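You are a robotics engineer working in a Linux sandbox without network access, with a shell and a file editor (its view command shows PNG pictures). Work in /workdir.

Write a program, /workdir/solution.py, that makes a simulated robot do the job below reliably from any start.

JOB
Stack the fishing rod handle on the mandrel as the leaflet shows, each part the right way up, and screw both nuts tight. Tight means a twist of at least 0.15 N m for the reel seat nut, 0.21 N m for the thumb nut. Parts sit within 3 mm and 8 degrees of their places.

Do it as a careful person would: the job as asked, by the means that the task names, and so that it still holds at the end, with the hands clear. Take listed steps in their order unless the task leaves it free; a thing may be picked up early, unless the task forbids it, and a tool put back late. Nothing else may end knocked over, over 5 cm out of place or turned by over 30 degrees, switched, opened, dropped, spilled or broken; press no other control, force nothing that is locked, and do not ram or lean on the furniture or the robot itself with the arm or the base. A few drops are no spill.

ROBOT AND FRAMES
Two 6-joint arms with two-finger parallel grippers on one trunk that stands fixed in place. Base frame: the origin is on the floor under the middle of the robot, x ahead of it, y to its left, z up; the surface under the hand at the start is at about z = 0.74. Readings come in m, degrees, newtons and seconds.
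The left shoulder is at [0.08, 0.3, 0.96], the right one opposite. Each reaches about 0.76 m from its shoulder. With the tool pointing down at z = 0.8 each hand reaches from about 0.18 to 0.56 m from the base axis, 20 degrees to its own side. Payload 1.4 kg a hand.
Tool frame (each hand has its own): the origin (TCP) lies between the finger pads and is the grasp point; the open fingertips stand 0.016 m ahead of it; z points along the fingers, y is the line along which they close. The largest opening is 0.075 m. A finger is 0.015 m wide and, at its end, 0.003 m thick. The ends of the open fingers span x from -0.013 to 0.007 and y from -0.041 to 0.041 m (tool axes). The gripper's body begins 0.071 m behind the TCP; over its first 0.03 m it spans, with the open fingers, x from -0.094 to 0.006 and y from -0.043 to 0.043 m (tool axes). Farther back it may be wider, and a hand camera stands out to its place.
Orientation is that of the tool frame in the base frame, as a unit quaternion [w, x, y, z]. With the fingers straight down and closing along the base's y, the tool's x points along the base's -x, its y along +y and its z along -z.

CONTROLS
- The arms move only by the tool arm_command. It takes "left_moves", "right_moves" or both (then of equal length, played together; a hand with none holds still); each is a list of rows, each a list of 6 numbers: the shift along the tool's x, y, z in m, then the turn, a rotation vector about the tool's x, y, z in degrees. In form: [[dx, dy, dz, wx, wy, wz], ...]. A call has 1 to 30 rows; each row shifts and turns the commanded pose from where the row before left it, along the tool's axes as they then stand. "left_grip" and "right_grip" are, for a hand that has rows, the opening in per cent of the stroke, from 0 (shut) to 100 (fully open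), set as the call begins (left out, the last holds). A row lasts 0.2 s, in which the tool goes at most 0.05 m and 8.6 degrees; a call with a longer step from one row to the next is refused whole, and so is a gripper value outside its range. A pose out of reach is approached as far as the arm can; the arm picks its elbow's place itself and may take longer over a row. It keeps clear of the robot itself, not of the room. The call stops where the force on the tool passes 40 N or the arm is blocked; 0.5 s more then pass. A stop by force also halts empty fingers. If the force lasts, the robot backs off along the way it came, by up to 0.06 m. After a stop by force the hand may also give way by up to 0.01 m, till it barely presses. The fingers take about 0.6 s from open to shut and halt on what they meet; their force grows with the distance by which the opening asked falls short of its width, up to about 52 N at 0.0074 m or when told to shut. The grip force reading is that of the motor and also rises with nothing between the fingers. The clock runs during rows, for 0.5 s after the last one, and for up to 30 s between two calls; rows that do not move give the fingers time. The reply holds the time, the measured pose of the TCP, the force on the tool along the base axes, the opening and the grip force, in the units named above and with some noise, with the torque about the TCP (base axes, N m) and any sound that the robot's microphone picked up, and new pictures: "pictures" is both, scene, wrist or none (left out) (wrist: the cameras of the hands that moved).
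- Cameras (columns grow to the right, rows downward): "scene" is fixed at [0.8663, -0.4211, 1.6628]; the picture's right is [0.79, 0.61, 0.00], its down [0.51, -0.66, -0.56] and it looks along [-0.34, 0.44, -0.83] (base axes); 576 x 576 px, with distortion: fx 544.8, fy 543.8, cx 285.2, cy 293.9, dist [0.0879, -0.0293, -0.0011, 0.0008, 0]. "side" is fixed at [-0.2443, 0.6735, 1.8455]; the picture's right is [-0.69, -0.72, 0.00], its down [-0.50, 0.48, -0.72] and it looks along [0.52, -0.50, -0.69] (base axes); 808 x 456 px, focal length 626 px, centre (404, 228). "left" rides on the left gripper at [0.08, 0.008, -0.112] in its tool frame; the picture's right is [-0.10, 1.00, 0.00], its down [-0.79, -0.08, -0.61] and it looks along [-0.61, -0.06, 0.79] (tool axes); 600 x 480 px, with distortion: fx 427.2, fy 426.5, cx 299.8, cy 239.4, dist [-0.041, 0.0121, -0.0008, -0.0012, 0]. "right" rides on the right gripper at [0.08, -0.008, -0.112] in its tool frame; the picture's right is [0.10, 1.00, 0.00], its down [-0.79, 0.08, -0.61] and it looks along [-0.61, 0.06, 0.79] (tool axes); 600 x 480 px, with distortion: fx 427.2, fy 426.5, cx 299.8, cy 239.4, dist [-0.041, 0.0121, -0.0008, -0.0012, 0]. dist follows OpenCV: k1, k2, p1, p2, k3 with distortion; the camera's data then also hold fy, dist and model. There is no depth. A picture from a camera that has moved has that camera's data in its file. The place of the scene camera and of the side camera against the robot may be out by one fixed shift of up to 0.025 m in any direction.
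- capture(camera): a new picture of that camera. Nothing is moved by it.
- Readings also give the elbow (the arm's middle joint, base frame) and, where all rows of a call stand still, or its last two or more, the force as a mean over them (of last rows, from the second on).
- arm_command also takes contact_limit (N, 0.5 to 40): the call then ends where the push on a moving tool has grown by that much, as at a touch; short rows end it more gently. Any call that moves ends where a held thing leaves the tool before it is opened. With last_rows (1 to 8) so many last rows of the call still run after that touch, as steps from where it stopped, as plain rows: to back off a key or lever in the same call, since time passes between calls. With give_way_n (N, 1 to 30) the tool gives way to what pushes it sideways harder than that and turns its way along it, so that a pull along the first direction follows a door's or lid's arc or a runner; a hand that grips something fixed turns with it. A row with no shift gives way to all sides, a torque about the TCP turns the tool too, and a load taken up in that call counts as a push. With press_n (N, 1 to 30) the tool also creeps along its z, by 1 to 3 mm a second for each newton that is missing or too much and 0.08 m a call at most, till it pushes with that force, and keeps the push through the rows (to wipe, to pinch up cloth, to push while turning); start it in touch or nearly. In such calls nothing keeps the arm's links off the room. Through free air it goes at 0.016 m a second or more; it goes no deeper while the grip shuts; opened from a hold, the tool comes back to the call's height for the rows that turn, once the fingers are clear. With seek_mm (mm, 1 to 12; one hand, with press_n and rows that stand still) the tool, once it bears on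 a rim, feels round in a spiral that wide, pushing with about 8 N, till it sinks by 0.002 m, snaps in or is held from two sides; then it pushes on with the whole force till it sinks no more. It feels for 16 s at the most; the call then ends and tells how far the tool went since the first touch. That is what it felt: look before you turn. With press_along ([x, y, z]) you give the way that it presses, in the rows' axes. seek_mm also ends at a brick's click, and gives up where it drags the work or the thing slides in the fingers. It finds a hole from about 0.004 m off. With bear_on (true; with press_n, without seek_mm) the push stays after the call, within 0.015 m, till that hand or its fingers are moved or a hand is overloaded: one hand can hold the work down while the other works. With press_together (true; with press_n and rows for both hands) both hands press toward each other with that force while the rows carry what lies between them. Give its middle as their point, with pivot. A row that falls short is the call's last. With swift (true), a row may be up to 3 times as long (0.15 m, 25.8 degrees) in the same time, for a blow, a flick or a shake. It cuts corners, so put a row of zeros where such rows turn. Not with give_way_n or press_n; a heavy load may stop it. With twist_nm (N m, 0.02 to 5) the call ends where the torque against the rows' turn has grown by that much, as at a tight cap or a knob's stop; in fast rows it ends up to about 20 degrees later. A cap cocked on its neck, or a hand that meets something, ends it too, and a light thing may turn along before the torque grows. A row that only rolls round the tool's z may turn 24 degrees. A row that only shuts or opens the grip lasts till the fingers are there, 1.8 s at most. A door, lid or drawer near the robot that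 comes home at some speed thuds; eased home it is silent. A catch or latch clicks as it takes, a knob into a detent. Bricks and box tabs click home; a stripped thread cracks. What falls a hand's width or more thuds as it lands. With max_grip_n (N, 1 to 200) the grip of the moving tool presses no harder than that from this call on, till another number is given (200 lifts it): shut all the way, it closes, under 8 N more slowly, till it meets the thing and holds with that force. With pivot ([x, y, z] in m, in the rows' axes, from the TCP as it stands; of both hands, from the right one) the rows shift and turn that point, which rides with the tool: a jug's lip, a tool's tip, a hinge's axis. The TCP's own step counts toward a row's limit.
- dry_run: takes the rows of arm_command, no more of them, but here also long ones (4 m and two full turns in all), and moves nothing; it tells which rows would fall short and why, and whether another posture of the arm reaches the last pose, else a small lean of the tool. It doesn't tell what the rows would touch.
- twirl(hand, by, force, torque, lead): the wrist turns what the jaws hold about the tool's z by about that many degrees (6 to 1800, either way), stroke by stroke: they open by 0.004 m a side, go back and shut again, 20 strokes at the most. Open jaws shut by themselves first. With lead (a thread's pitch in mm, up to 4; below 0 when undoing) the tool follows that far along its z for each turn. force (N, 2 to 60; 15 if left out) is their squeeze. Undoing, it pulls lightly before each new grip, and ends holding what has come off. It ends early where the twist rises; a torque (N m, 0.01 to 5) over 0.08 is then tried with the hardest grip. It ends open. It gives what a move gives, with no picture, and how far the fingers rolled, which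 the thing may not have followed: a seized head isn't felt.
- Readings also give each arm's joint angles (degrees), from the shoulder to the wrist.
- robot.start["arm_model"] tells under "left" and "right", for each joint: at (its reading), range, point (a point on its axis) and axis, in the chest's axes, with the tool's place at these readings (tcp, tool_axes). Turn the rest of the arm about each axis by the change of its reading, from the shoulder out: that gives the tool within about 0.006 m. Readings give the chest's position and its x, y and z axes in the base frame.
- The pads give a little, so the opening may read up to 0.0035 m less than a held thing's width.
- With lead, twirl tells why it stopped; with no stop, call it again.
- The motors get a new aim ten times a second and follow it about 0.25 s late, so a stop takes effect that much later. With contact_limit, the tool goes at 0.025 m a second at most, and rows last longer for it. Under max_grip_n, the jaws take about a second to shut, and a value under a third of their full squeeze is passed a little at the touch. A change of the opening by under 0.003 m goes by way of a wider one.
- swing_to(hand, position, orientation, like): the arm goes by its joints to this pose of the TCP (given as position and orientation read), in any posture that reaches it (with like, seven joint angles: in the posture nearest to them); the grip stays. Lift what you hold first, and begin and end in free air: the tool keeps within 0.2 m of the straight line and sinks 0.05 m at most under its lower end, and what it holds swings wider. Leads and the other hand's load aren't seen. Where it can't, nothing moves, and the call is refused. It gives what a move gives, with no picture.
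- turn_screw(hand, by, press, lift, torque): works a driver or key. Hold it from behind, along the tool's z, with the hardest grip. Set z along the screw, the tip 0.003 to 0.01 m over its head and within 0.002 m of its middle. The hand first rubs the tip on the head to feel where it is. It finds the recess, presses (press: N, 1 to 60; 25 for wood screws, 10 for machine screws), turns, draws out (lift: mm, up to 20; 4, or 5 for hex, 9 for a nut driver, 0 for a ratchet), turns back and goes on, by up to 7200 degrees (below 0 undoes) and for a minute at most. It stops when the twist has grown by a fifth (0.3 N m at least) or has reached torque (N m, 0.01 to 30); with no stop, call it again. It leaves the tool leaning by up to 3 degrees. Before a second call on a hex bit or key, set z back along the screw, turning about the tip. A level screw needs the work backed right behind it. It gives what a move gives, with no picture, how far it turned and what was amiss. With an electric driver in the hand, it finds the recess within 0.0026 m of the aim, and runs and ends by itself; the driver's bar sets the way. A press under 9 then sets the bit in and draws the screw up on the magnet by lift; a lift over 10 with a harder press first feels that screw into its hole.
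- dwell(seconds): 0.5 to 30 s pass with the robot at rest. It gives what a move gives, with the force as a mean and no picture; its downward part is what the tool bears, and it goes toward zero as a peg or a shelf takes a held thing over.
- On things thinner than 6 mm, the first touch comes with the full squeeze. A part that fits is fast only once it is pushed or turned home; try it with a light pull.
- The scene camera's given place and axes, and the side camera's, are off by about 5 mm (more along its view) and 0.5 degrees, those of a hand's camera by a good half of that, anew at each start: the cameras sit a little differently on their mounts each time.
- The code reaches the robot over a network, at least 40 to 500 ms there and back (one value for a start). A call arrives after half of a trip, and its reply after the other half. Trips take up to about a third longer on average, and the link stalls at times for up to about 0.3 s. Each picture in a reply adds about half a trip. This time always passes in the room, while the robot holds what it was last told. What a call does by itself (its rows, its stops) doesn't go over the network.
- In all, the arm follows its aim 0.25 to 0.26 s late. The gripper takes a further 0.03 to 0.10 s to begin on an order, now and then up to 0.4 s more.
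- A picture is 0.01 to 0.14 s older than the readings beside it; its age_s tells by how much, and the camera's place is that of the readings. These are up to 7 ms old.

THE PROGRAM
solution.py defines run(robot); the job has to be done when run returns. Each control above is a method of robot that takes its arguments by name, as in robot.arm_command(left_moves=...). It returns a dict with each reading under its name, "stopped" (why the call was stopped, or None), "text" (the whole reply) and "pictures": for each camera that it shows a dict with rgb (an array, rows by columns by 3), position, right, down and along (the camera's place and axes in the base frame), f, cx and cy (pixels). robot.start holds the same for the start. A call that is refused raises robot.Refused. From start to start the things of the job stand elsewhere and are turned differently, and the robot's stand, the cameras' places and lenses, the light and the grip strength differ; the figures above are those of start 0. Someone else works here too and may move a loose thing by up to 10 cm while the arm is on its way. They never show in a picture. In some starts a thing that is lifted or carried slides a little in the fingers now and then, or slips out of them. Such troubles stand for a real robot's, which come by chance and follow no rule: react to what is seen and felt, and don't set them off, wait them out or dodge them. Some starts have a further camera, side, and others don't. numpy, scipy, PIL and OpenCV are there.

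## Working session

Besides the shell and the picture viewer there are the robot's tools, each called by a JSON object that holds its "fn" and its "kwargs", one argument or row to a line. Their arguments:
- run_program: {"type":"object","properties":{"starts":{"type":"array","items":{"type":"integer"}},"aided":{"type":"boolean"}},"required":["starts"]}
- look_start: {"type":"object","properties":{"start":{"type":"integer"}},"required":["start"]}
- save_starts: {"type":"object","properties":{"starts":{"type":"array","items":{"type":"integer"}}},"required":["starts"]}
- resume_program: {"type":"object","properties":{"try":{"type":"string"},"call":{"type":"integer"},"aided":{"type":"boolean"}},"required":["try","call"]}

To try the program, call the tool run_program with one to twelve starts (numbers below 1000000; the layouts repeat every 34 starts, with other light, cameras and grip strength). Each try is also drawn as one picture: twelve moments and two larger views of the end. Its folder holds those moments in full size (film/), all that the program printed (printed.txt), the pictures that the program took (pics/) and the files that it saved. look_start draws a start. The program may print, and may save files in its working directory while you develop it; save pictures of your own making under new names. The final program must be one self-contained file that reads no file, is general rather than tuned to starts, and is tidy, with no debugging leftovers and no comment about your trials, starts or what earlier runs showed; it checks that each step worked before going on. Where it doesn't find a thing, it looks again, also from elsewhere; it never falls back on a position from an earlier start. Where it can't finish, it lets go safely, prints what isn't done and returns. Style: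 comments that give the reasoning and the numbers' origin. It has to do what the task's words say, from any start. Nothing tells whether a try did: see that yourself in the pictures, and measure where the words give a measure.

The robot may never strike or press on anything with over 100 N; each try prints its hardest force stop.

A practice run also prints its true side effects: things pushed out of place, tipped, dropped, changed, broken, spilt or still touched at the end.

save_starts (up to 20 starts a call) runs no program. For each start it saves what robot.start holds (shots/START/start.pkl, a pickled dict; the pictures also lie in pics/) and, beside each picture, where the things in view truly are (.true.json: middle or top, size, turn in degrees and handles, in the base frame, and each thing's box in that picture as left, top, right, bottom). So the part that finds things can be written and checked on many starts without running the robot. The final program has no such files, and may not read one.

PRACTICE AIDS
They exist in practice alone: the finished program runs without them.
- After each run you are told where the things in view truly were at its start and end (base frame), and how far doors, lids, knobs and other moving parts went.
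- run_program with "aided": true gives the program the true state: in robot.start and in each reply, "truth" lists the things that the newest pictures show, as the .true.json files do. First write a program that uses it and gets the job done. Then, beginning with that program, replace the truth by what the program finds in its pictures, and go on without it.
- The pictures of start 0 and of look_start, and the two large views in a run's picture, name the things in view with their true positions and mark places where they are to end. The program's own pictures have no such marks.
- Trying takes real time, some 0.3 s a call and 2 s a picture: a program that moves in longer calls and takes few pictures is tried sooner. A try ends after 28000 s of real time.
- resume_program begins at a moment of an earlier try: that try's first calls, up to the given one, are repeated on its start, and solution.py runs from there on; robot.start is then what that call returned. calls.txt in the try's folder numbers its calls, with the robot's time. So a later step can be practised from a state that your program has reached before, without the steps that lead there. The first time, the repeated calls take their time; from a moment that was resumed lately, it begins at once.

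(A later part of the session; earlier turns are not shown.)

View /tmp/a.png

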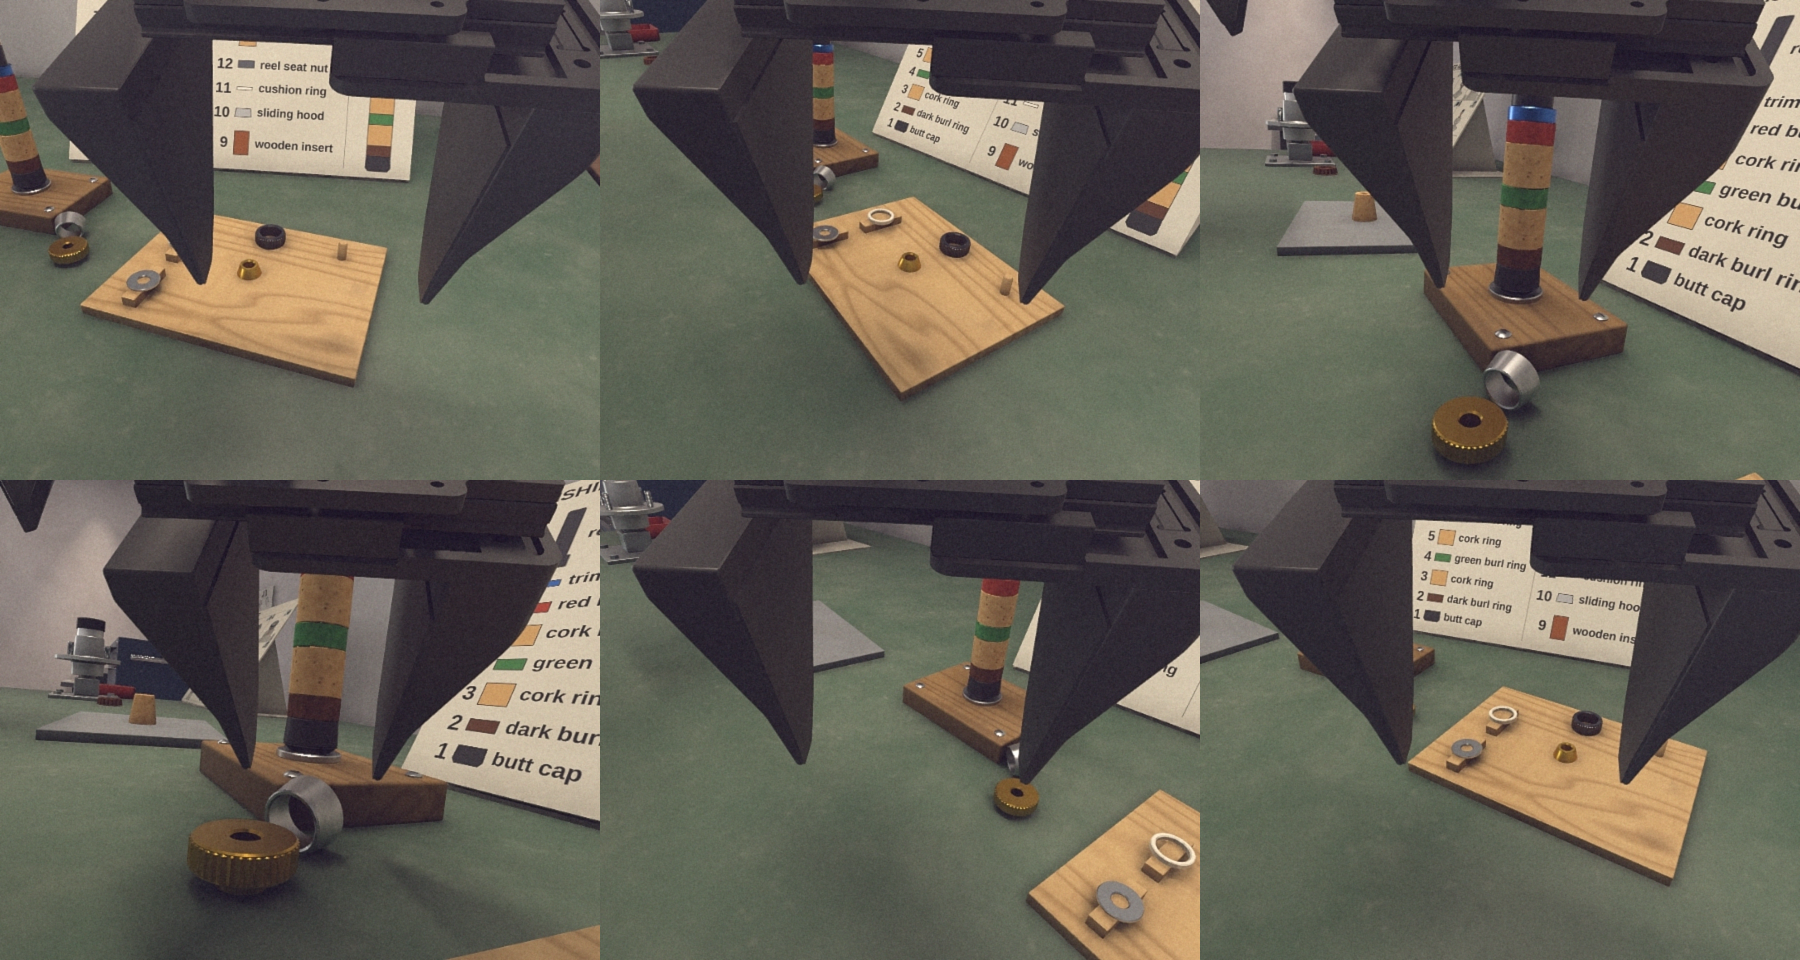

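```bash
cd /workdir && wc -l src/*.py && cat src/a_head.py src/b_parts.py
```

```text
  239 src/a_head.py
   87 src/b_parts.py
  154 src/c_view.py
   92 src/d_kin.py
  107 src/e_arm.py
   90 src/f_find.py
  116 src/g_cal.py
  209 src/h_bench.py
  453 src/i_job.py
 1547 total
from copy import copy
from dataclasses import dataclass
from functools import lru_cache
from itertools import product

import cv2
import numpy as np
from scipy.optimize import linear_sum_assignment
from scipy.spatial import ConvexHull
from scipy.spatial.transform import Rotation

MM = 0.001
UP = np.array([0.0, 0.0, 1.0])
TABLE_Z = 0.740
TRAY_Z = TABLE_Z + 9 * MM
STRIP_Z = TRAY_Z + 8 * MM
FLANGE_Z = 0.764
TIP_Z = 1.026
PLINTH = (0.180, 0.870)
BENCH = ((0.22, 0.76), (-0.52, 0.56))


class Trouble(Exception):
    """A step didn't work."""


class Lost(Trouble):
    """A thing wasn't found anywhere, so that trying again is of no use."""


# ---------------------------------------------------------------- geometry

def pose(position=(0, 0, 0), turn=(0, 0, 0)):
    """4 x 4 pose from a position and a rotation vector in radians."""
    result = np.eye(4)
    result[:3, :3] = cv2.Rodrigues(np.array(turn, float))[0]
    result[:3, 3] = position
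    return result


def inverse(frame):
    return np.linalg.inv(frame)


def apply(frame, points):
    return np.asarray(points) @ frame[:3, :3].T + frame[:3, 3]


def turn_of(rotation):
    return Rotation.from_matrix(rotation[:3, :3]).as_rotvec()


def moved(frame, shift=(0, 0, 0), turn=(0, 0, 0)):
    """The frame shifted, and turned about its own origin, in base axes."""
    result = pose(frame[:3, 3] + shift, turn)
    result[:3, :3] = result[:3, :3] @ frame[:3, :3]
    return result


def difference(goal, frame):
    """Shift and turn for which moved(frame, shift, turn) is the goal."""
    return goal[:3, 3] - frame[:3, 3], turn_of(goal[:3, :3] @ frame[:3, :3].T)


def between(start, goal, step, turn_step):
    """Evenly spaced poses on the straight way, without the start; turn_step in degrees."""
    shift, turn = difference(goal, start)
    count = int(max(np.linalg.norm(shift) / step, np.degrees(np.linalg.norm(turn)) / turn_step)) + 1
    return [moved(start, share * shift, share * turn) for share in np.arange(1, count + 1) / count]


def heading(yaw):
    return np.array([np.cos(np.radians(yaw)), np.sin(np.radians(yaw)), 0.0])


def tool_pose(position, yaw, tilt):
    """Fingers closing level, pointing along yaw, raised by tilt from straight down."""
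    result = pose(position)
    result[:3, :3] = Rotation.from_euler("ZY", [yaw, 180 - tilt], degrees=True).as_matrix()
    return result


def unit(vectors):
    return vectors / (np.linalg.norm(vectors, axis=-1, keepdims=True) + 1e-12)


class Shape:
    """A turned body: (radius, height) corners from the foot up and a bore radius, in mm."""

    def __init__(self, corners, bore=0.0, rims=slice(None)):
        self.corners = np.array(corners, float) * MM
        self.bore = bore * MM
        self.rims = self.corners[rims]
        self.radius = self.corners[:, 0].max()
        self.height = self.corners[-1, 1]

    def radius_at(self, height):
        return np.interp(height, self.corners[:, 1], self.corners[:, 0], left=0, right=0)

    def cloud(self):
        """Points all over the flanks, at most 6 mm apart, for clearance."""
        rings = [ring for start, end in zip(self.corners, self.corners[1:])
                 for ring in np.linspace(start, end, int(np.linalg.norm(end - start) / (6 * MM)) + 2)]
        return np.array([radius * heading(yaw) + height * UP for radius, height in rings
                         for yaw in np.linspace(0, 360, int(radius / MM) + 1, endpoint=False)])

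    def distance(self, points):
        """How far each point is at least from the body."""
        return np.max([np.hypot(*points.T[:2]) - self.radius, -points[:, 2], points[:, 2] - self.height], axis=0)

    def hides(self, points, eye):
        """Which points the body covers for the eye (all in the body's frame)."""
        rays = unit(eye - points)
        nearest = -(points[:, :2] * rays[:, :2]).sum(1) / ((rays[:, :2] ** 2).sum(1) + 1e-9)
        reach = np.clip(nearest[:, None] + np.linspace(-20, 20, 21) * MM,
                        MM, np.linalg.norm(eye - points, axis=1)[:, None])
        probes = points[:, None] + reach[..., None] * rays[:, None]
        inside = np.hypot(probes[..., 0], probes[..., 1]) < self.radius_at(probes[..., 2]) - 0.1 * MM
        return inside.any(1)

    def outline(self, eye, spacing=MM):
        """Points and tangents of the edges that show to an eye in the body's frame."""
        points, tangents = [], []
        rims = list(self.rims)
        if self.bore and not 0 < eye[2] < self.height:
            rims.append((self.bore, self.height if eye[2] > 0 else 0.0))
        for radius, height in rims:
            angle = np.linspace(0, 2 * np.pi, int(2 * np.pi * radius / spacing) + 4, endpoint=False)
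            points.append(np.c_[radius * np.cos(angle), radius * np.sin(angle), 0 * angle + height])
            tangents.append(np.c_[-np.sin(angle), np.cos(angle), 0 * angle])
        for (r0, h0), (r1, h1) in zip(self.corners, self.corners[1:]):
            if h1 - h0 < MM:
                continue
            # A cone's flank turns away from the eye where this cosine is met.
            cosine = (r0 + (r1 - r0) / (h1 - h0) * (eye[2] - h0)) / np.hypot(*eye[:2])
            if abs(cosine) >= 1:
                continue
            count = int((h1 - h0) / spacing) + 1
            share = (np.arange(count)[:, None] + 0.5) / count
            for angle in np.arctan2(eye[1], eye[0]) + np.arccos(cosine) * np.array([-1, 1]):
                outward = np.array([np.cos(angle), np.sin(angle), 0])
                low, high = r0 * outward + h0 * UP, r1 * outward + h1 * UP
                points.append(low + share * (high - low))
                tangents.append(np.tile(unit(high - low), (count, 1)))
        points, tangents = np.vstack(points), np.vstack(tangents)
        shown = ~self.hides(points, eye)
        return points[shown], tangents[shown]

    def surface(self, eye):
        """Points well inside the faces that show to the eye, for reading the colour."""
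        facing = np.arctan2(eye[1], eye[0])
        heights = np.linspace(0.25, 0.75, 3) * self.height
        rings = [(self.radius_at(height), height, 1.0) for height in heights if self.height > 3 * MM]
        if not rings or eye[2] - self.height > 0.3 * np.hypot(*eye[:2]):
            rings += [((self.corners[-1, 0] + self.bore) / 2, self.height, arc) for arc in (2.4, 2.8)]
        return np.array([(radius * np.cos(angle), radius * np.sin(angle), height)
                         for radius, height, arc in rings for angle in facing + np.linspace(-arc, arc, 9)])


class Block:
    """A wooden block, placed by the middle of its top face; length, width and height in mm."""

    def __init__(self, *size):
        self.size = np.array(size) * MM

    def cloud(self):
        spans = [np.linspace(-side / 2, side / 2, int(side / (6 * MM)) + 2) for side in self.size[:2]]
        return np.array(list(product(*spans, [0.0])))

    def outline(self, eye, spacing=MM):
        """The top face's edges, and the lower edge of each side that faces the eye."""
        corners = np.array([(1, 1, 0), (1, -1, 0), (-1, -1, 0), (-1, 1, 0)]) * self.size / 2
        points, tangents = [], []
        for start, end in zip(corners, np.roll(corners, 1, 0)):
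            edge, middle = np.linspace(start, end, int(np.linalg.norm(end - start) / spacing)), (start + end) / 2
            for drop in (0, self.size[2]) if (eye - middle) @ middle > 0 else (0,):
                points.append(edge - drop * UP)
                tangents.append(np.tile(unit(end - start), (len(edge), 1)))
        return np.vstack(points), np.vstack(tangents)


class Fingers:
    """The outline of both fingertips as the hand's own camera sees it."""

    # Ends of each edge as (tool x, distance outside the pad's face, tool z) in mm:
    # the pad's far edge in two pieces, the tip, and the finger's back.
    EDGES = np.array([[(-15.3, 0, 4), (-7.2, 0, 13)], [(-4, 0.15, 16), (3, 0.15, 16)],
                      [(5.5, 0.5, 16), (5.5, 2, 16)], [(6, 3.1, 13), (6.1, 6.9, -9)]]) * MM

    def __init__(self, gap):
        self.gap = gap

    def outline(self, eye, spacing=MM):
        points, tangents = [], []
        for sign in (-1, 1):
            for start, end in (self.EDGES + [0, self.gap / 2, 0]) * [1, sign, 1]:
                points.append(np.linspace(start, end, 12))
                tangents.append(np.tile(unit(end - start), (12, 1)))
        return np.vstack(points), np.vstack(tangents)


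class Hand:
    """The gripper as convex pieces in the tool frame, for sight lines and clearance."""

    # Cross-sections of a finger: tool z, far end in x, thickness (mm).
    SECTIONS = [(16, -5, 3), (-9, -27, 7), (-28, -50, 12), (-46, -94, 24), (-71, -94, 24)]
    # Rail, motor, camera stalk and camera: their spans in tool x, y and z (mm).
    BLOCKS = [((-94, 6), (-43, 43), (-92, -66)), ((-73, -15), (-29, 29), (-200, -92)),
              ((-15, 75), (-13, 13), (-133, -123)), ((74, 97), (-19, 19), (-139, -120))]

    def __init__(self, gap):
        pieces = [[(x, sign * (gap / MM / 2 + y), z) for z, far, thick in pair for x in (far, 6) for y in (0, thick)]
                  for pair in zip(self.SECTIONS, self.SECTIONS[1:]) for sign in (-1, 1)]
        pieces += [list(product(*spans)) for spans in self.BLOCKS]
        self.pieces = [np.array(piece) * MM for piece in pieces]
        self.faces = [np.unique(ConvexHull(piece).equations.round(6), axis=0) for piece in self.pieces]

    def cloud(self):
        """The pieces' corners and the points halfway between them."""
        return np.unique([(a + b) / 2 for piece in self.pieces for a, b in product(piece, piece)], axis=0)

    def distance(self, points):
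        """How far each point is at least from the hand."""
        return np.min([(points @ faces[:, :3].T + faces[:, 3]).max(1) for faces in self.faces], axis=0)

    def hides(self, points, eye, margin):
        hidden = np.zeros(len(points), bool)
        for faces in self.faces[:-2]:
            outside = points @ faces[:, :3].T + faces[:, 3] - margin
            rate = (eye - points) @ faces[:, :3].T + 1e-12
            crossing = -outside / rate
            enter, leave = np.where(rate < 0, crossing, 0).max(1), np.where(rate > 0, crossing, 1).min(1)
            hidden |= enter < leave
        return hidden


@lru_cache(maxsize=None)
def hand_model(gap_mm):
    return Hand(gap_mm * MM)


# ------------------------------------------------------------------ the kit

@dataclass
class Thread:
    pitch: float  # mm a turn
    lead_in: float  # mm that the nut slips on before its thread bites
    tight: float  # N m, from the task


@dataclass(eq=False)
class Part:
    name: str
    shape: Shape
    colour: tuple  # as colour_of gives it
    stacked: float = 0.0  # mm from the flange up to its foot in the finished handle
    level: float = TRAY_Z  # what it is laid out on
    low: float = 3.0  # mm from its foot up to the fingertips' lower corner
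    squeeze: float = 25.0  # N
    thread: Thread = None

    @property
    def home_z(self):
        return FLANGE_Z + self.stacked * MM

    @property
    def post(self):
        """The reel seat's barrel for a part with a wide bore, else the rod."""
        return BARREL if self.shape.bore > BARREL.shape.radius else TIP

    @property
    def rest_z(self):
        """The height to which its foot slides by itself."""
        return self.post.z - self.thread.lead_in * MM if self.thread else self.home_z

    @property
    def opening(self):
        """The gap that leaves each finger 8 mm of room."""
        return 2 * self.shape.radius + 16 * MM


@dataclass
class Post:
    """Something that parts are slipped over; its shape hangs down from the top at z."""
    shape: Shape
    z: float


ROD_RADIUS = 3.8
BARREL_RADIUS = 8.3
MANDREL = Part("mandrel", Shape([(18, -1), (18, 0), (ROD_RADIUS, 0), (ROD_RADIUS, 30)], rims=[1]),
               (4.7, 0.05, 0.06), level=FLANGE_Z)
ROD = Shape([(18, -1), (18, 0), (ROD_RADIUS, 0), (ROD_RADIUS, (TIP_Z - FLANGE_Z) / MM)], rims=[1])
TIP = Post(Shape([(ROD_RADIUS, -55), (ROD_RADIUS, -19), (3.5, -19), (3.5, -3), (2.4, 0)], rims=[1, 4]), TIP_Z)
TIP_END = Shape([(3.5, -6), (3.5, -3), (2.4, 0)], rims=[2])
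BEYOND_TIP = Shape([(3.5, 1), (3.5, 7)], rims=[])
BASE = Block(120, 90, 20)
BASE_Z = TABLE_Z + 20 * MM
STRIP = Block(40, 10, 8)

BURL = Shape([(14, 0), (14, 12.7)], 4.7)
CORK = Shape([(14, 0), (14, 25.4)], 4.7)
SEAT = Part("reel seat", Shape([(12, 0), (12, 15), (BARREL_RADIUS, 15), (BARREL_RADIUS, 88)], 4.7),
            (4.1, 0.08, -0.17), 114.9, low=32)
BARREL = Post(Shape([(BARREL_RADIUS, -60), (BARREL_RADIUS, 0)], rims=[1]), SEAT.home_z + SEAT.shape.height)
PARTS = [
    Part("butt cap", Shape([(11, 0), (14.5, 4), (14.5, 18)], 4.7), (4.2, 0.05, -0.17), 0.0, low=4),
    Part("dark burl ring", BURL, (4.2, 0.31, -0.03), 18.0),
    Part("cork ring", CORK, (4.8, 0.20, 0.24), 30.7, low=6),
    Part("green burl ring", BURL, (4.3, -0.35, 0.22), 56.1),
    Part("cork ring", CORK, (4.8, 0.20, 0.24), 68.8, low=6),
    Part("red burl ring", BURL, (4.2, 0.66, -0.13), 94.2),
    Part("trim ring", Shape([(14, 0), (14, 8)], 4.7), (4.4, -0.16, -0.33), 106.9, low=1.5),
    SEAT,
    Part("wooden insert", Shape([(11, 0), (11, 38)], 9), (4.3, 0.26, 0.03), 129.9, TABLE_Z, low=23),
    Part("sliding hood", Shape([(13.2, 0), (11.2, 13)], 9), (4.7, 0.15, 0.15), 167.9, low=0.7, squeeze=8),
    Part("cushion ring", Shape([(11.9, 0), (11.9, 4)], 9), (5.1, 0.08, 0.10), 180.9, STRIP_Z, low=-3),
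    Part("reel seat nut", Shape([(12.2, 0), (12.2, 11)], 8.5), (4.2, 0.13, -0.08), 184.9, low=1.5,
         thread=Thread(3.0, 9.0, 0.15)),
    Part("tapered foregrip", Shape([(13.5, 0), (9.3, 30)], 4.7), (4.7, 0.22, 0.23), 202.9, low=1, squeeze=12),
    Part("winding check", Shape([(9.5, 0), (6.7, 9)], 4.7), (4.5, 0.28, 0.51), 232.9, low=0.5, squeeze=6),
    Part("clamp washer", Shape([(11.5, 0), (11.5, 2)], 4.7), (4.8, 0.01, -0.05), 241.9, STRIP_Z, low=-4),
    Part("thumb nut", Shape([(7.5, 0), (7.5, 5), (15, 5), (15, 14)], 4), (4.3, 0.13, 0.36), 243.9, TABLE_Z, low=4,
         thread=Thread(1.25, 11.0, 0.21)),
]
SHAPES = {part.name: part.shape for part in PARTS}  #DEV
```

```bash
cd /workdir && cat src/c_view.py src/d_kin.py src/e_arm.py
```

```text
# ------------------------------------------------------------------ seeing

class View:
    """One picture of a hand camera, with the readings that go with it."""

    def __init__(self, arm, picture, other=None, screens=()):
        self.arm, self.reading, self.screens = arm, arm.reading, screens
        self.hands = [(hand, hand.reading) for hand in (arm, other) if hand]
        self.focal = np.array([picture["f"], picture.get("fy", picture["f"])])
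        self.centre = np.array([picture["cx"], picture["cy"]])
        self.lens = np.array(picture.get("dist", np.zeros(5)), float)
        given = pose(picture["position"])
        axes = np.array([picture["right"], picture["down"], picture["along"]]).T
        given[:3, :3] = Rotation.from_matrix(axes).as_matrix()
        self.in_tool = inverse(self.reading.pose) @ given
        self.nudge = np.zeros(3)
        matrix = np.diag([*self.focal, 1.0])
        matrix[:2, 2] = self.centre
        rgb = np.asarray(picture["rgb"], np.float32)
        maps = cv2.initUndistortRectifyMap(matrix, self.lens, None, matrix, rgb.shape[1::-1], cv2.CV_32FC1)
        rgb = cv2.remap(rgb, *maps, cv2.INTER_LINEAR, borderMode=cv2.BORDER_REPLICATE)
        self.rgb = cv2.GaussianBlur(rgb, (0, 0), 0.7)
        # Gradients relative to the local brightness: black parts get edges too.
        level = cv2.GaussianBlur(rgb.mean(2), (0, 0), 4)[..., None] + 30
        self.slopes = [cv2.Sobel(self.rgb, cv2.CV_32F, 1 - k, k, scale=1 / 8) / level for k in (0, 1)]

    def tool(self):
        return self.arm.true_pose(self.reading)

    def camera(self):
        mount = self.arm.errors[6:12]
        return moved(self.tool() @ moved(self.in_tool, mount[:3], mount[3:]), self.nudge)

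    def pixels(self, points):
        """Pixels of points given in the camera's frame."""
        return points[..., :2] / np.maximum(points[..., 2:], 0.01) * self.focal + self.centre

    def contains(self, pixels, margin=3):
        return ((pixels > margin) & (pixels < np.array(self.rgb.shape[1::-1]) - 1 - margin)).all(-1)

    def shows(self, points):
        """Which points (base frame) are in the picture and not behind a hand or a known part."""
        camera = self.camera()
        shown = self.contains(self.pixels(apply(inverse(camera), points)))
        for arm, reading in self.hands:
            nudge, margin = (self.nudge, 0.7 * MM) if arm is self.arm else (0.0, 1.5 * MM)
            into = inverse(moved(arm.true_pose(reading), nudge))
            shown &= ~hand_model(round(reading.gap / MM)).hides(apply(into, points), apply(into, camera[:3, 3]), margin)
        for shape, foot in self.screens:
            shown &= ~shape.hides(points - foot, camera[:3, 3] - foot)
        return shown

    def sample(self, image, pixels):
        return cv2.remap(image, pixels.astype(np.float32), None, cv2.INTER_LINEAR)

    def normals(self, points, tangents):
        along = unit(tangents[..., :2] - points[..., :2] / points[..., 2:] * tangents[..., 2:])
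        return np.stack([-along[..., 1], along[..., 0]], -1)

    def edges(self, pixels, normals):
        """Colour contrast across the normals, less where the edge runs another way."""
        gx, gy = (self.sample(slope, pixels) for slope in self.slopes)
        normals = normals.astype(np.float32)
        across = ((gx * normals[..., :1] + gy * normals[..., 1:]) ** 2).sum(-1)
        return np.sqrt(across) * (across / ((gx ** 2 + gy ** 2).sum(-1) + 1e-9)) ** 2


FAINT = 0.02


def clarity(contrast):
    """0 to 1: a faint true edge counts nearly as much as a glint."""
    return contrast ** 2 / (contrast ** 2 + FAINT ** 2)


def seen_outline(view, shape, frame, spacing=MM):
    """The outline's points and tangents in the camera's frame, and the share of it that shows."""
    camera = view.camera()
    points, tangents = shape.outline(apply(inverse(frame), camera[:3, 3]), spacing)
    shown = np.ones(len(points), bool) if isinstance(shape, Fingers) else view.shows(apply(frame, points))
    into = inverse(camera) @ frame
    return apply(into, points[shown]), tangents[shown] @ into[:3, :3].T, shown.mean()


def shift_scores(view, shape, frame, shifts, spacing=2 * MM):
    """How much of the outline lies on edges for each shift of the frame, and the share that shows."""
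    points, tangents, share = seen_outline(view, shape, frame, spacing)
    if not len(points):
        return np.zeros(len(shifts)), 0.0
    points = (points + (shifts @ view.camera()[:3, :3])[:, None]).astype(np.float32)
    return clarity(view.edges(view.pixels(points), view.normals(points, tangents))).mean(1), share


def colour_of(view, shape, frame):
    """Log brightness and two log colour ratios of the body's faces, or None where they are hidden."""
    camera = view.camera()
    points = apply(frame, shape.surface(apply(inverse(frame), camera[:3, 3])))
    points = points[view.shows(points)]
    if len(points) < 5:
        return None
    red, green, blue = np.log(view.sample(view.rgb, view.pixels(apply(inverse(camera), points))[None])[0].T + 10)
    return np.median([(red + green + blue) / 3, red - green, green - blue], axis=1)


def lattice(*spans):
    """All sums of the given (direction, reach, step) ranges."""
    shifts = np.zeros((1, 3))
    for direction, reach, step in spans:
        count = int(round(reach / step))
        line = np.arange(-count, count + 1)[:, None] * step * np.asarray(direction)
        shifts = (shifts[:, None] + line).reshape(-1, 3)
    return shifts


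@dataclass
class Fit:
    frame: np.ndarray
    score: float
    covariance: np.ndarray


def fit(views, shape, frame, spread, reaches=(4, 3, 2, 2, 2)):
    """Pulls the outline onto the nearest edges; spread is the prior of shift and turn."""
    start, spread = frame, np.maximum(spread, 1e-7)
    for reach in reaches:
        matrix = np.diag(spread ** -2.0)
        vector = matrix @ np.concatenate(difference(start, frame))
        scores = []
        for view in views:
            points, tangents, _ = seen_outline(view, shape, frame)
            if len(points) < 8:
                continue
            camera = view.camera()
            pixels, normals = view.pixels(points), view.normals(points, tangents)
            steps = np.arange(-reach - 0.5, reach + 0.6, 0.5)
            contrast = view.edges(pixels[:, None] + steps[:, None] * normals[:, None], normals[:, None])
            scores.append(clarity(contrast[:, len(steps) // 2]))
            contrast = cv2.GaussianBlur(contrast, (3, 1), 0)
            left, middle, right = contrast[:, :-2], contrast[:, 1:-1], contrast[:, 2:]
            merit = np.sqrt(middle) * (middle >= left) * (middle >= right) * np.exp(-(steps[1:-1] / reach) ** 2)
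            best = np.arange(len(points)), merit.argmax(1)
            bend = 2 * middle[best] - left[best] - right[best]
            miss = steps[1:-1][best[1]] + 0.25 * (right[best] - left[best]) / np.maximum(bend, 1e-9)
            weight = (merit[best] > 0) * clarity(middle[best]) / (1 + (miss / (0.4 * reach)) ** 2)
            slope = np.c_[normals, -(normals * points[:, :2]).sum(1) / points[:, 2]]
            slope = (slope * view.focal[0] / points[:, 2:]) @ camera[:3, :3].T
            slope = np.c_[slope, np.cross(apply(camera, points) - frame[:3, 3], slope)]
            matrix += slope.T @ (slope * weight[:, None])
            vector += slope.T @ (weight * miss)
        step = np.linalg.solve(matrix, vector)
        frame = moved(frame, step[:3], step[3:])
    return Fit(frame, np.concatenate(scores).mean() if scores else 0.0, np.linalg.inv(matrix))


# -------------------------------------------------------------------- arms

@dataclass(eq=False)
class Reading:
    pose: np.ndarray
    joints: np.ndarray
    gap: float
    force: np.ndarray
    torque: np.ndarray


class Linkage:
    """An arm's joints, and the errors between what is read and what is true."""

    JOINTS = [0, 1, 3, 4, 5, 6]  # the third of the seven readings is a dummy
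    STIFFNESS = np.array([300, 400, 250, 14, 14, 14])  # N m per radian, from load against lag

    def __init__(self, start, side):
        model = start["arm_model"][side]
        chest = pose(start["chest position"])
        chest[:3, :3] = np.array(start["chest axes"]).T
        self.side = side
        self.rest = np.radians(model["at"])[self.JOINTS]
        self.limits = np.radians(model["range"])[self.JOINTS]
        self.points = apply(chest, np.array(model["point"])[self.JOINTS])
        self.axes = unit(np.array(model["axis"])[self.JOINTS] @ chest[:3, :3].T)
        self.rest_pose = chest @ pose(model["tcp"], turn_of(np.array(model["tool_axes"]).T))
        self.set_errors(np.zeros(15))
        self.read(start)

    def set_errors(self, errors):
        """Six joint zeros, the camera mount's shift and turn, the TCP's shift at the start."""
        self.errors, self.known = errors, {}
        self.base = pose(self.rest_pose[:3, 3] + errors[12:] - self.chain(self.rest + errors[:6])[0][:3, 3])

    def read(self, reply):
        def value(name):
            return np.array(reply[f"{self.side}_{name}"], float)
        turn = Rotation.from_quat(np.roll(value("orientation"), -1)).as_rotvec()
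        self.reading = Reading(pose(value("position"), turn), np.radians(value("joint angles"))[self.JOINTS],
                               float(value("finger_gap")), value("contact_force"), value("torque"))

    def chain(self, joints):
        """The tool's pose and each joint's point and axis."""
        frame, points, axes = np.eye(4), [], []
        for point, axis, angle in zip(self.points, self.axes, joints - self.rest):
            points.append(apply(frame, point))
            axes.append(frame[:3, :3] @ axis)
            link = pose(turn=axis * angle)
            link[:3, 3] = point - link[:3, :3] @ point
            frame = frame @ link
        return frame @ self.rest_pose, np.array(points), np.array(axes)

    def solve(self, goal):
        """Joint angles for a pose, and whether they meet it."""
        joints = self.rest.copy()
        for _ in range(40):
            frame, points, axes = self.chain(joints)
            shift, turn = difference(goal, frame)
            miss = np.r_[shift, 0.2 * turn]  # a radian weighs as 0.2 m, the hand's length
            if np.linalg.norm(miss) < 0.05 * MM:
                return joints, True
            slope = np.r_[np.cross(axes, frame[:3, 3] - points).T, 0.2 * axes.T]
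            step = np.linalg.solve(slope.T @ slope + 1e-4 * np.eye(6), slope.T @ miss)
            joints = np.clip(joints + step * min(1, 0.4 / abs(step).max()), *self.limits.T)
        return joints, False

    def true_pose(self, reading=None):
        reading = reading or self.reading
        if reading not in self.known:
            change = self.chain(reading.joints + self.errors[:6])[0] @ inverse(self.chain(reading.joints)[0])
            self.known[reading] = self.base @ change @ reading.pose
        return self.known[reading]

    def as_read(self, goal):
        """The reading at which the tool truly stands at the goal."""
        goal = inverse(self.base) @ goal
        joints = self.solve(goal)[0]
        return self.chain(joints - self.errors[:6])[0] @ inverse(self.chain(joints)[0]) @ goal

    def pushing(self, frame, force, torque=(0, 0, 0)):
        """The aim with which the tool, held at frame, exerts just this force and torque."""
        at, points, axes = self.chain(self.solve(frame)[0])
        slope = np.r_[np.cross(axes, at[:3, 3] - points).T, axes.T]
        give = slope @ (slope.T @ np.r_[force, torque] / self.STIFFNESS)
        return moved(frame, give[:3], give[3:])

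    def bearing(self, position):
        away = np.asarray(position) - self.points[0]
        return np.degrees(np.arctan2(away[1], away[0]))


class Arm(Linkage):
    """Moves one arm through poses given in the true base frame."""

    WIDEST = 75 * MM

    def __init__(self, robot, side):
        super().__init__(robot.start, side)
        self.robot = robot
        self.sign = 1 if side == "left" else -1
        self.aim = self.reading.pose  # the commanded pose, which the robot doesn't report
        self.other = None
        self.mount = np.zeros(6)
        self.load = None  # the part in the fingers
        self.grip = None  # and its pose in the tool frame
        self.origin = None  # the foot and the yaw at which it was picked up

    def rows_to(self, goal, step, turn_step):
        """Rows along the straight line from the present aim to a goal as read."""
        rows = []
        for frame in between(self.aim, goal, step, turn_step):
            change = inverse(self.aim) @ frame
            # The robot rounds each row; rounding here too keeps the aim from drifting.
            row = np.r_[change[:3, 3].round(4), np.degrees(turn_of(change)).round(1)]
            self.aim = self.aim @ pose(row[:3], np.radians(row[3:]))
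            rows.append(row.tolist())
        return rows

    def move(self, *goals, step=45 * MM, turn_step=8.0, rest=0, gap=None, **options):
        """Goes through the goals and rests for some rows; returns why it stopped short, or None."""
        rows = [row for goal in goals for row in self.rows_to(self.as_read(goal), step, turn_step)]
        rows += [[0.0] * 6] * rest
        if gap is not None:
            options[f"{self.side}_grip"] = float(np.clip(100 * gap / self.WIDEST, 0, 100))
        for first in range(0, len(rows), 30):
            options[f"{self.side}_moves"] = rows[first:first + 30]
            reply = self.robot.arm_command(**options)
            self.read(reply)
            self.other.read(reply)
            if reply["stopped"] or "out of reach" in reply["text"]:
                self.correct(1.0)
                return reply["stopped"] or "out of reach"
        return None

    def correct(self, share=0.7):
        """Counts a share of the present miss into the aim, so that the next move makes up for it."""
        shift, turn = difference(self.reading.pose, self.aim)
        self.aim = moved(self.aim, share * shift, share * turn)

    def settle(self, goal, tolerance):
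        """Works against sag and friction till the tool is at the goal; returns the miss that is left."""
        for attempt in range(4):
            if attempt:
                self.correct()
            self.move(goal, step=12 * MM, turn_step=4.0)
            miss = np.linalg.norm(difference(goal, self.true_pose())[0])
            if miss < tolerance:
                break
        return miss

    def close(self, squeeze):
        self.move(rest=1, gap=0.0, max_grip_n=float(squeeze))

    def open(self, gap):
        self.move(rest=1, gap=gap)
        self.load = None

    def holds(self, part):
        """Whether the gap fits the part; the pads give by up to 3.5 mm."""
        return 2 * part.shape.corners[:, 0].min() - 3.5 * MM < self.reading.gap < 2 * part.shape.radius + 3 * MM

    def check_load(self):
        if self.load and not self.holds(self.load):
            self.load = None
            raise Trouble("it left the fingers")

    def held(self):
        return self.true_pose() @ self.grip

    def carrying(self, foot, yaw, pitch=0.0):
        """The tool's pose that holds the load upright at foot; pitch raises the fingers about it."""
        turn = Rotation.from_euler("ZY", [yaw, -pitch], degrees=True).as_rotvec()
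        return pose(foot, turn) @ inverse(self.grip)

    def mirrored(self, x, y, z, yaw, tilt):
        """A pose given for the left arm, on this arm's side."""
        return tool_pose([x, y * self.sign, z], yaw * self.sign, tilt)

    def reaches(self, *frames):
        """Whether each pose is in reach, 2 degrees or more inside all joint limits."""
        for frame in frames:
            joints, met = self.solve(inverse(self.base) @ frame)
            room = (joints - self.errors[:6] - self.limits.T) * [[1], [-1]]
            # The elbow is straight at 14 degrees; near that the arm falls far behind its aim.
            if not met or room.min() < np.radians(2) or joints[2] < np.radians(35):
                return False
            if (apply(frame, hand_model(0).pieces[-1])[:, ::2] < PLINTH).all(1).any():
                return False
        return True

    def cloud(self):
        """Points on the hand, and round the wrist and forearm, which are about 80 mm thick."""
        elbow, wrist, hand = self.chain(self.reading.joints)[1][2:5]
        line = np.r_[np.linspace(elbow, wrist, 10), np.linspace(wrist, hand, 3)]
        around = (line[:, None] + 40 * MM * np.r_[np.eye(3), -np.eye(3)]).reshape(-1, 3)
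        return np.r_[apply(self.true_pose(), hand_model(round(self.reading.gap / MM)).cloud()), around]
```

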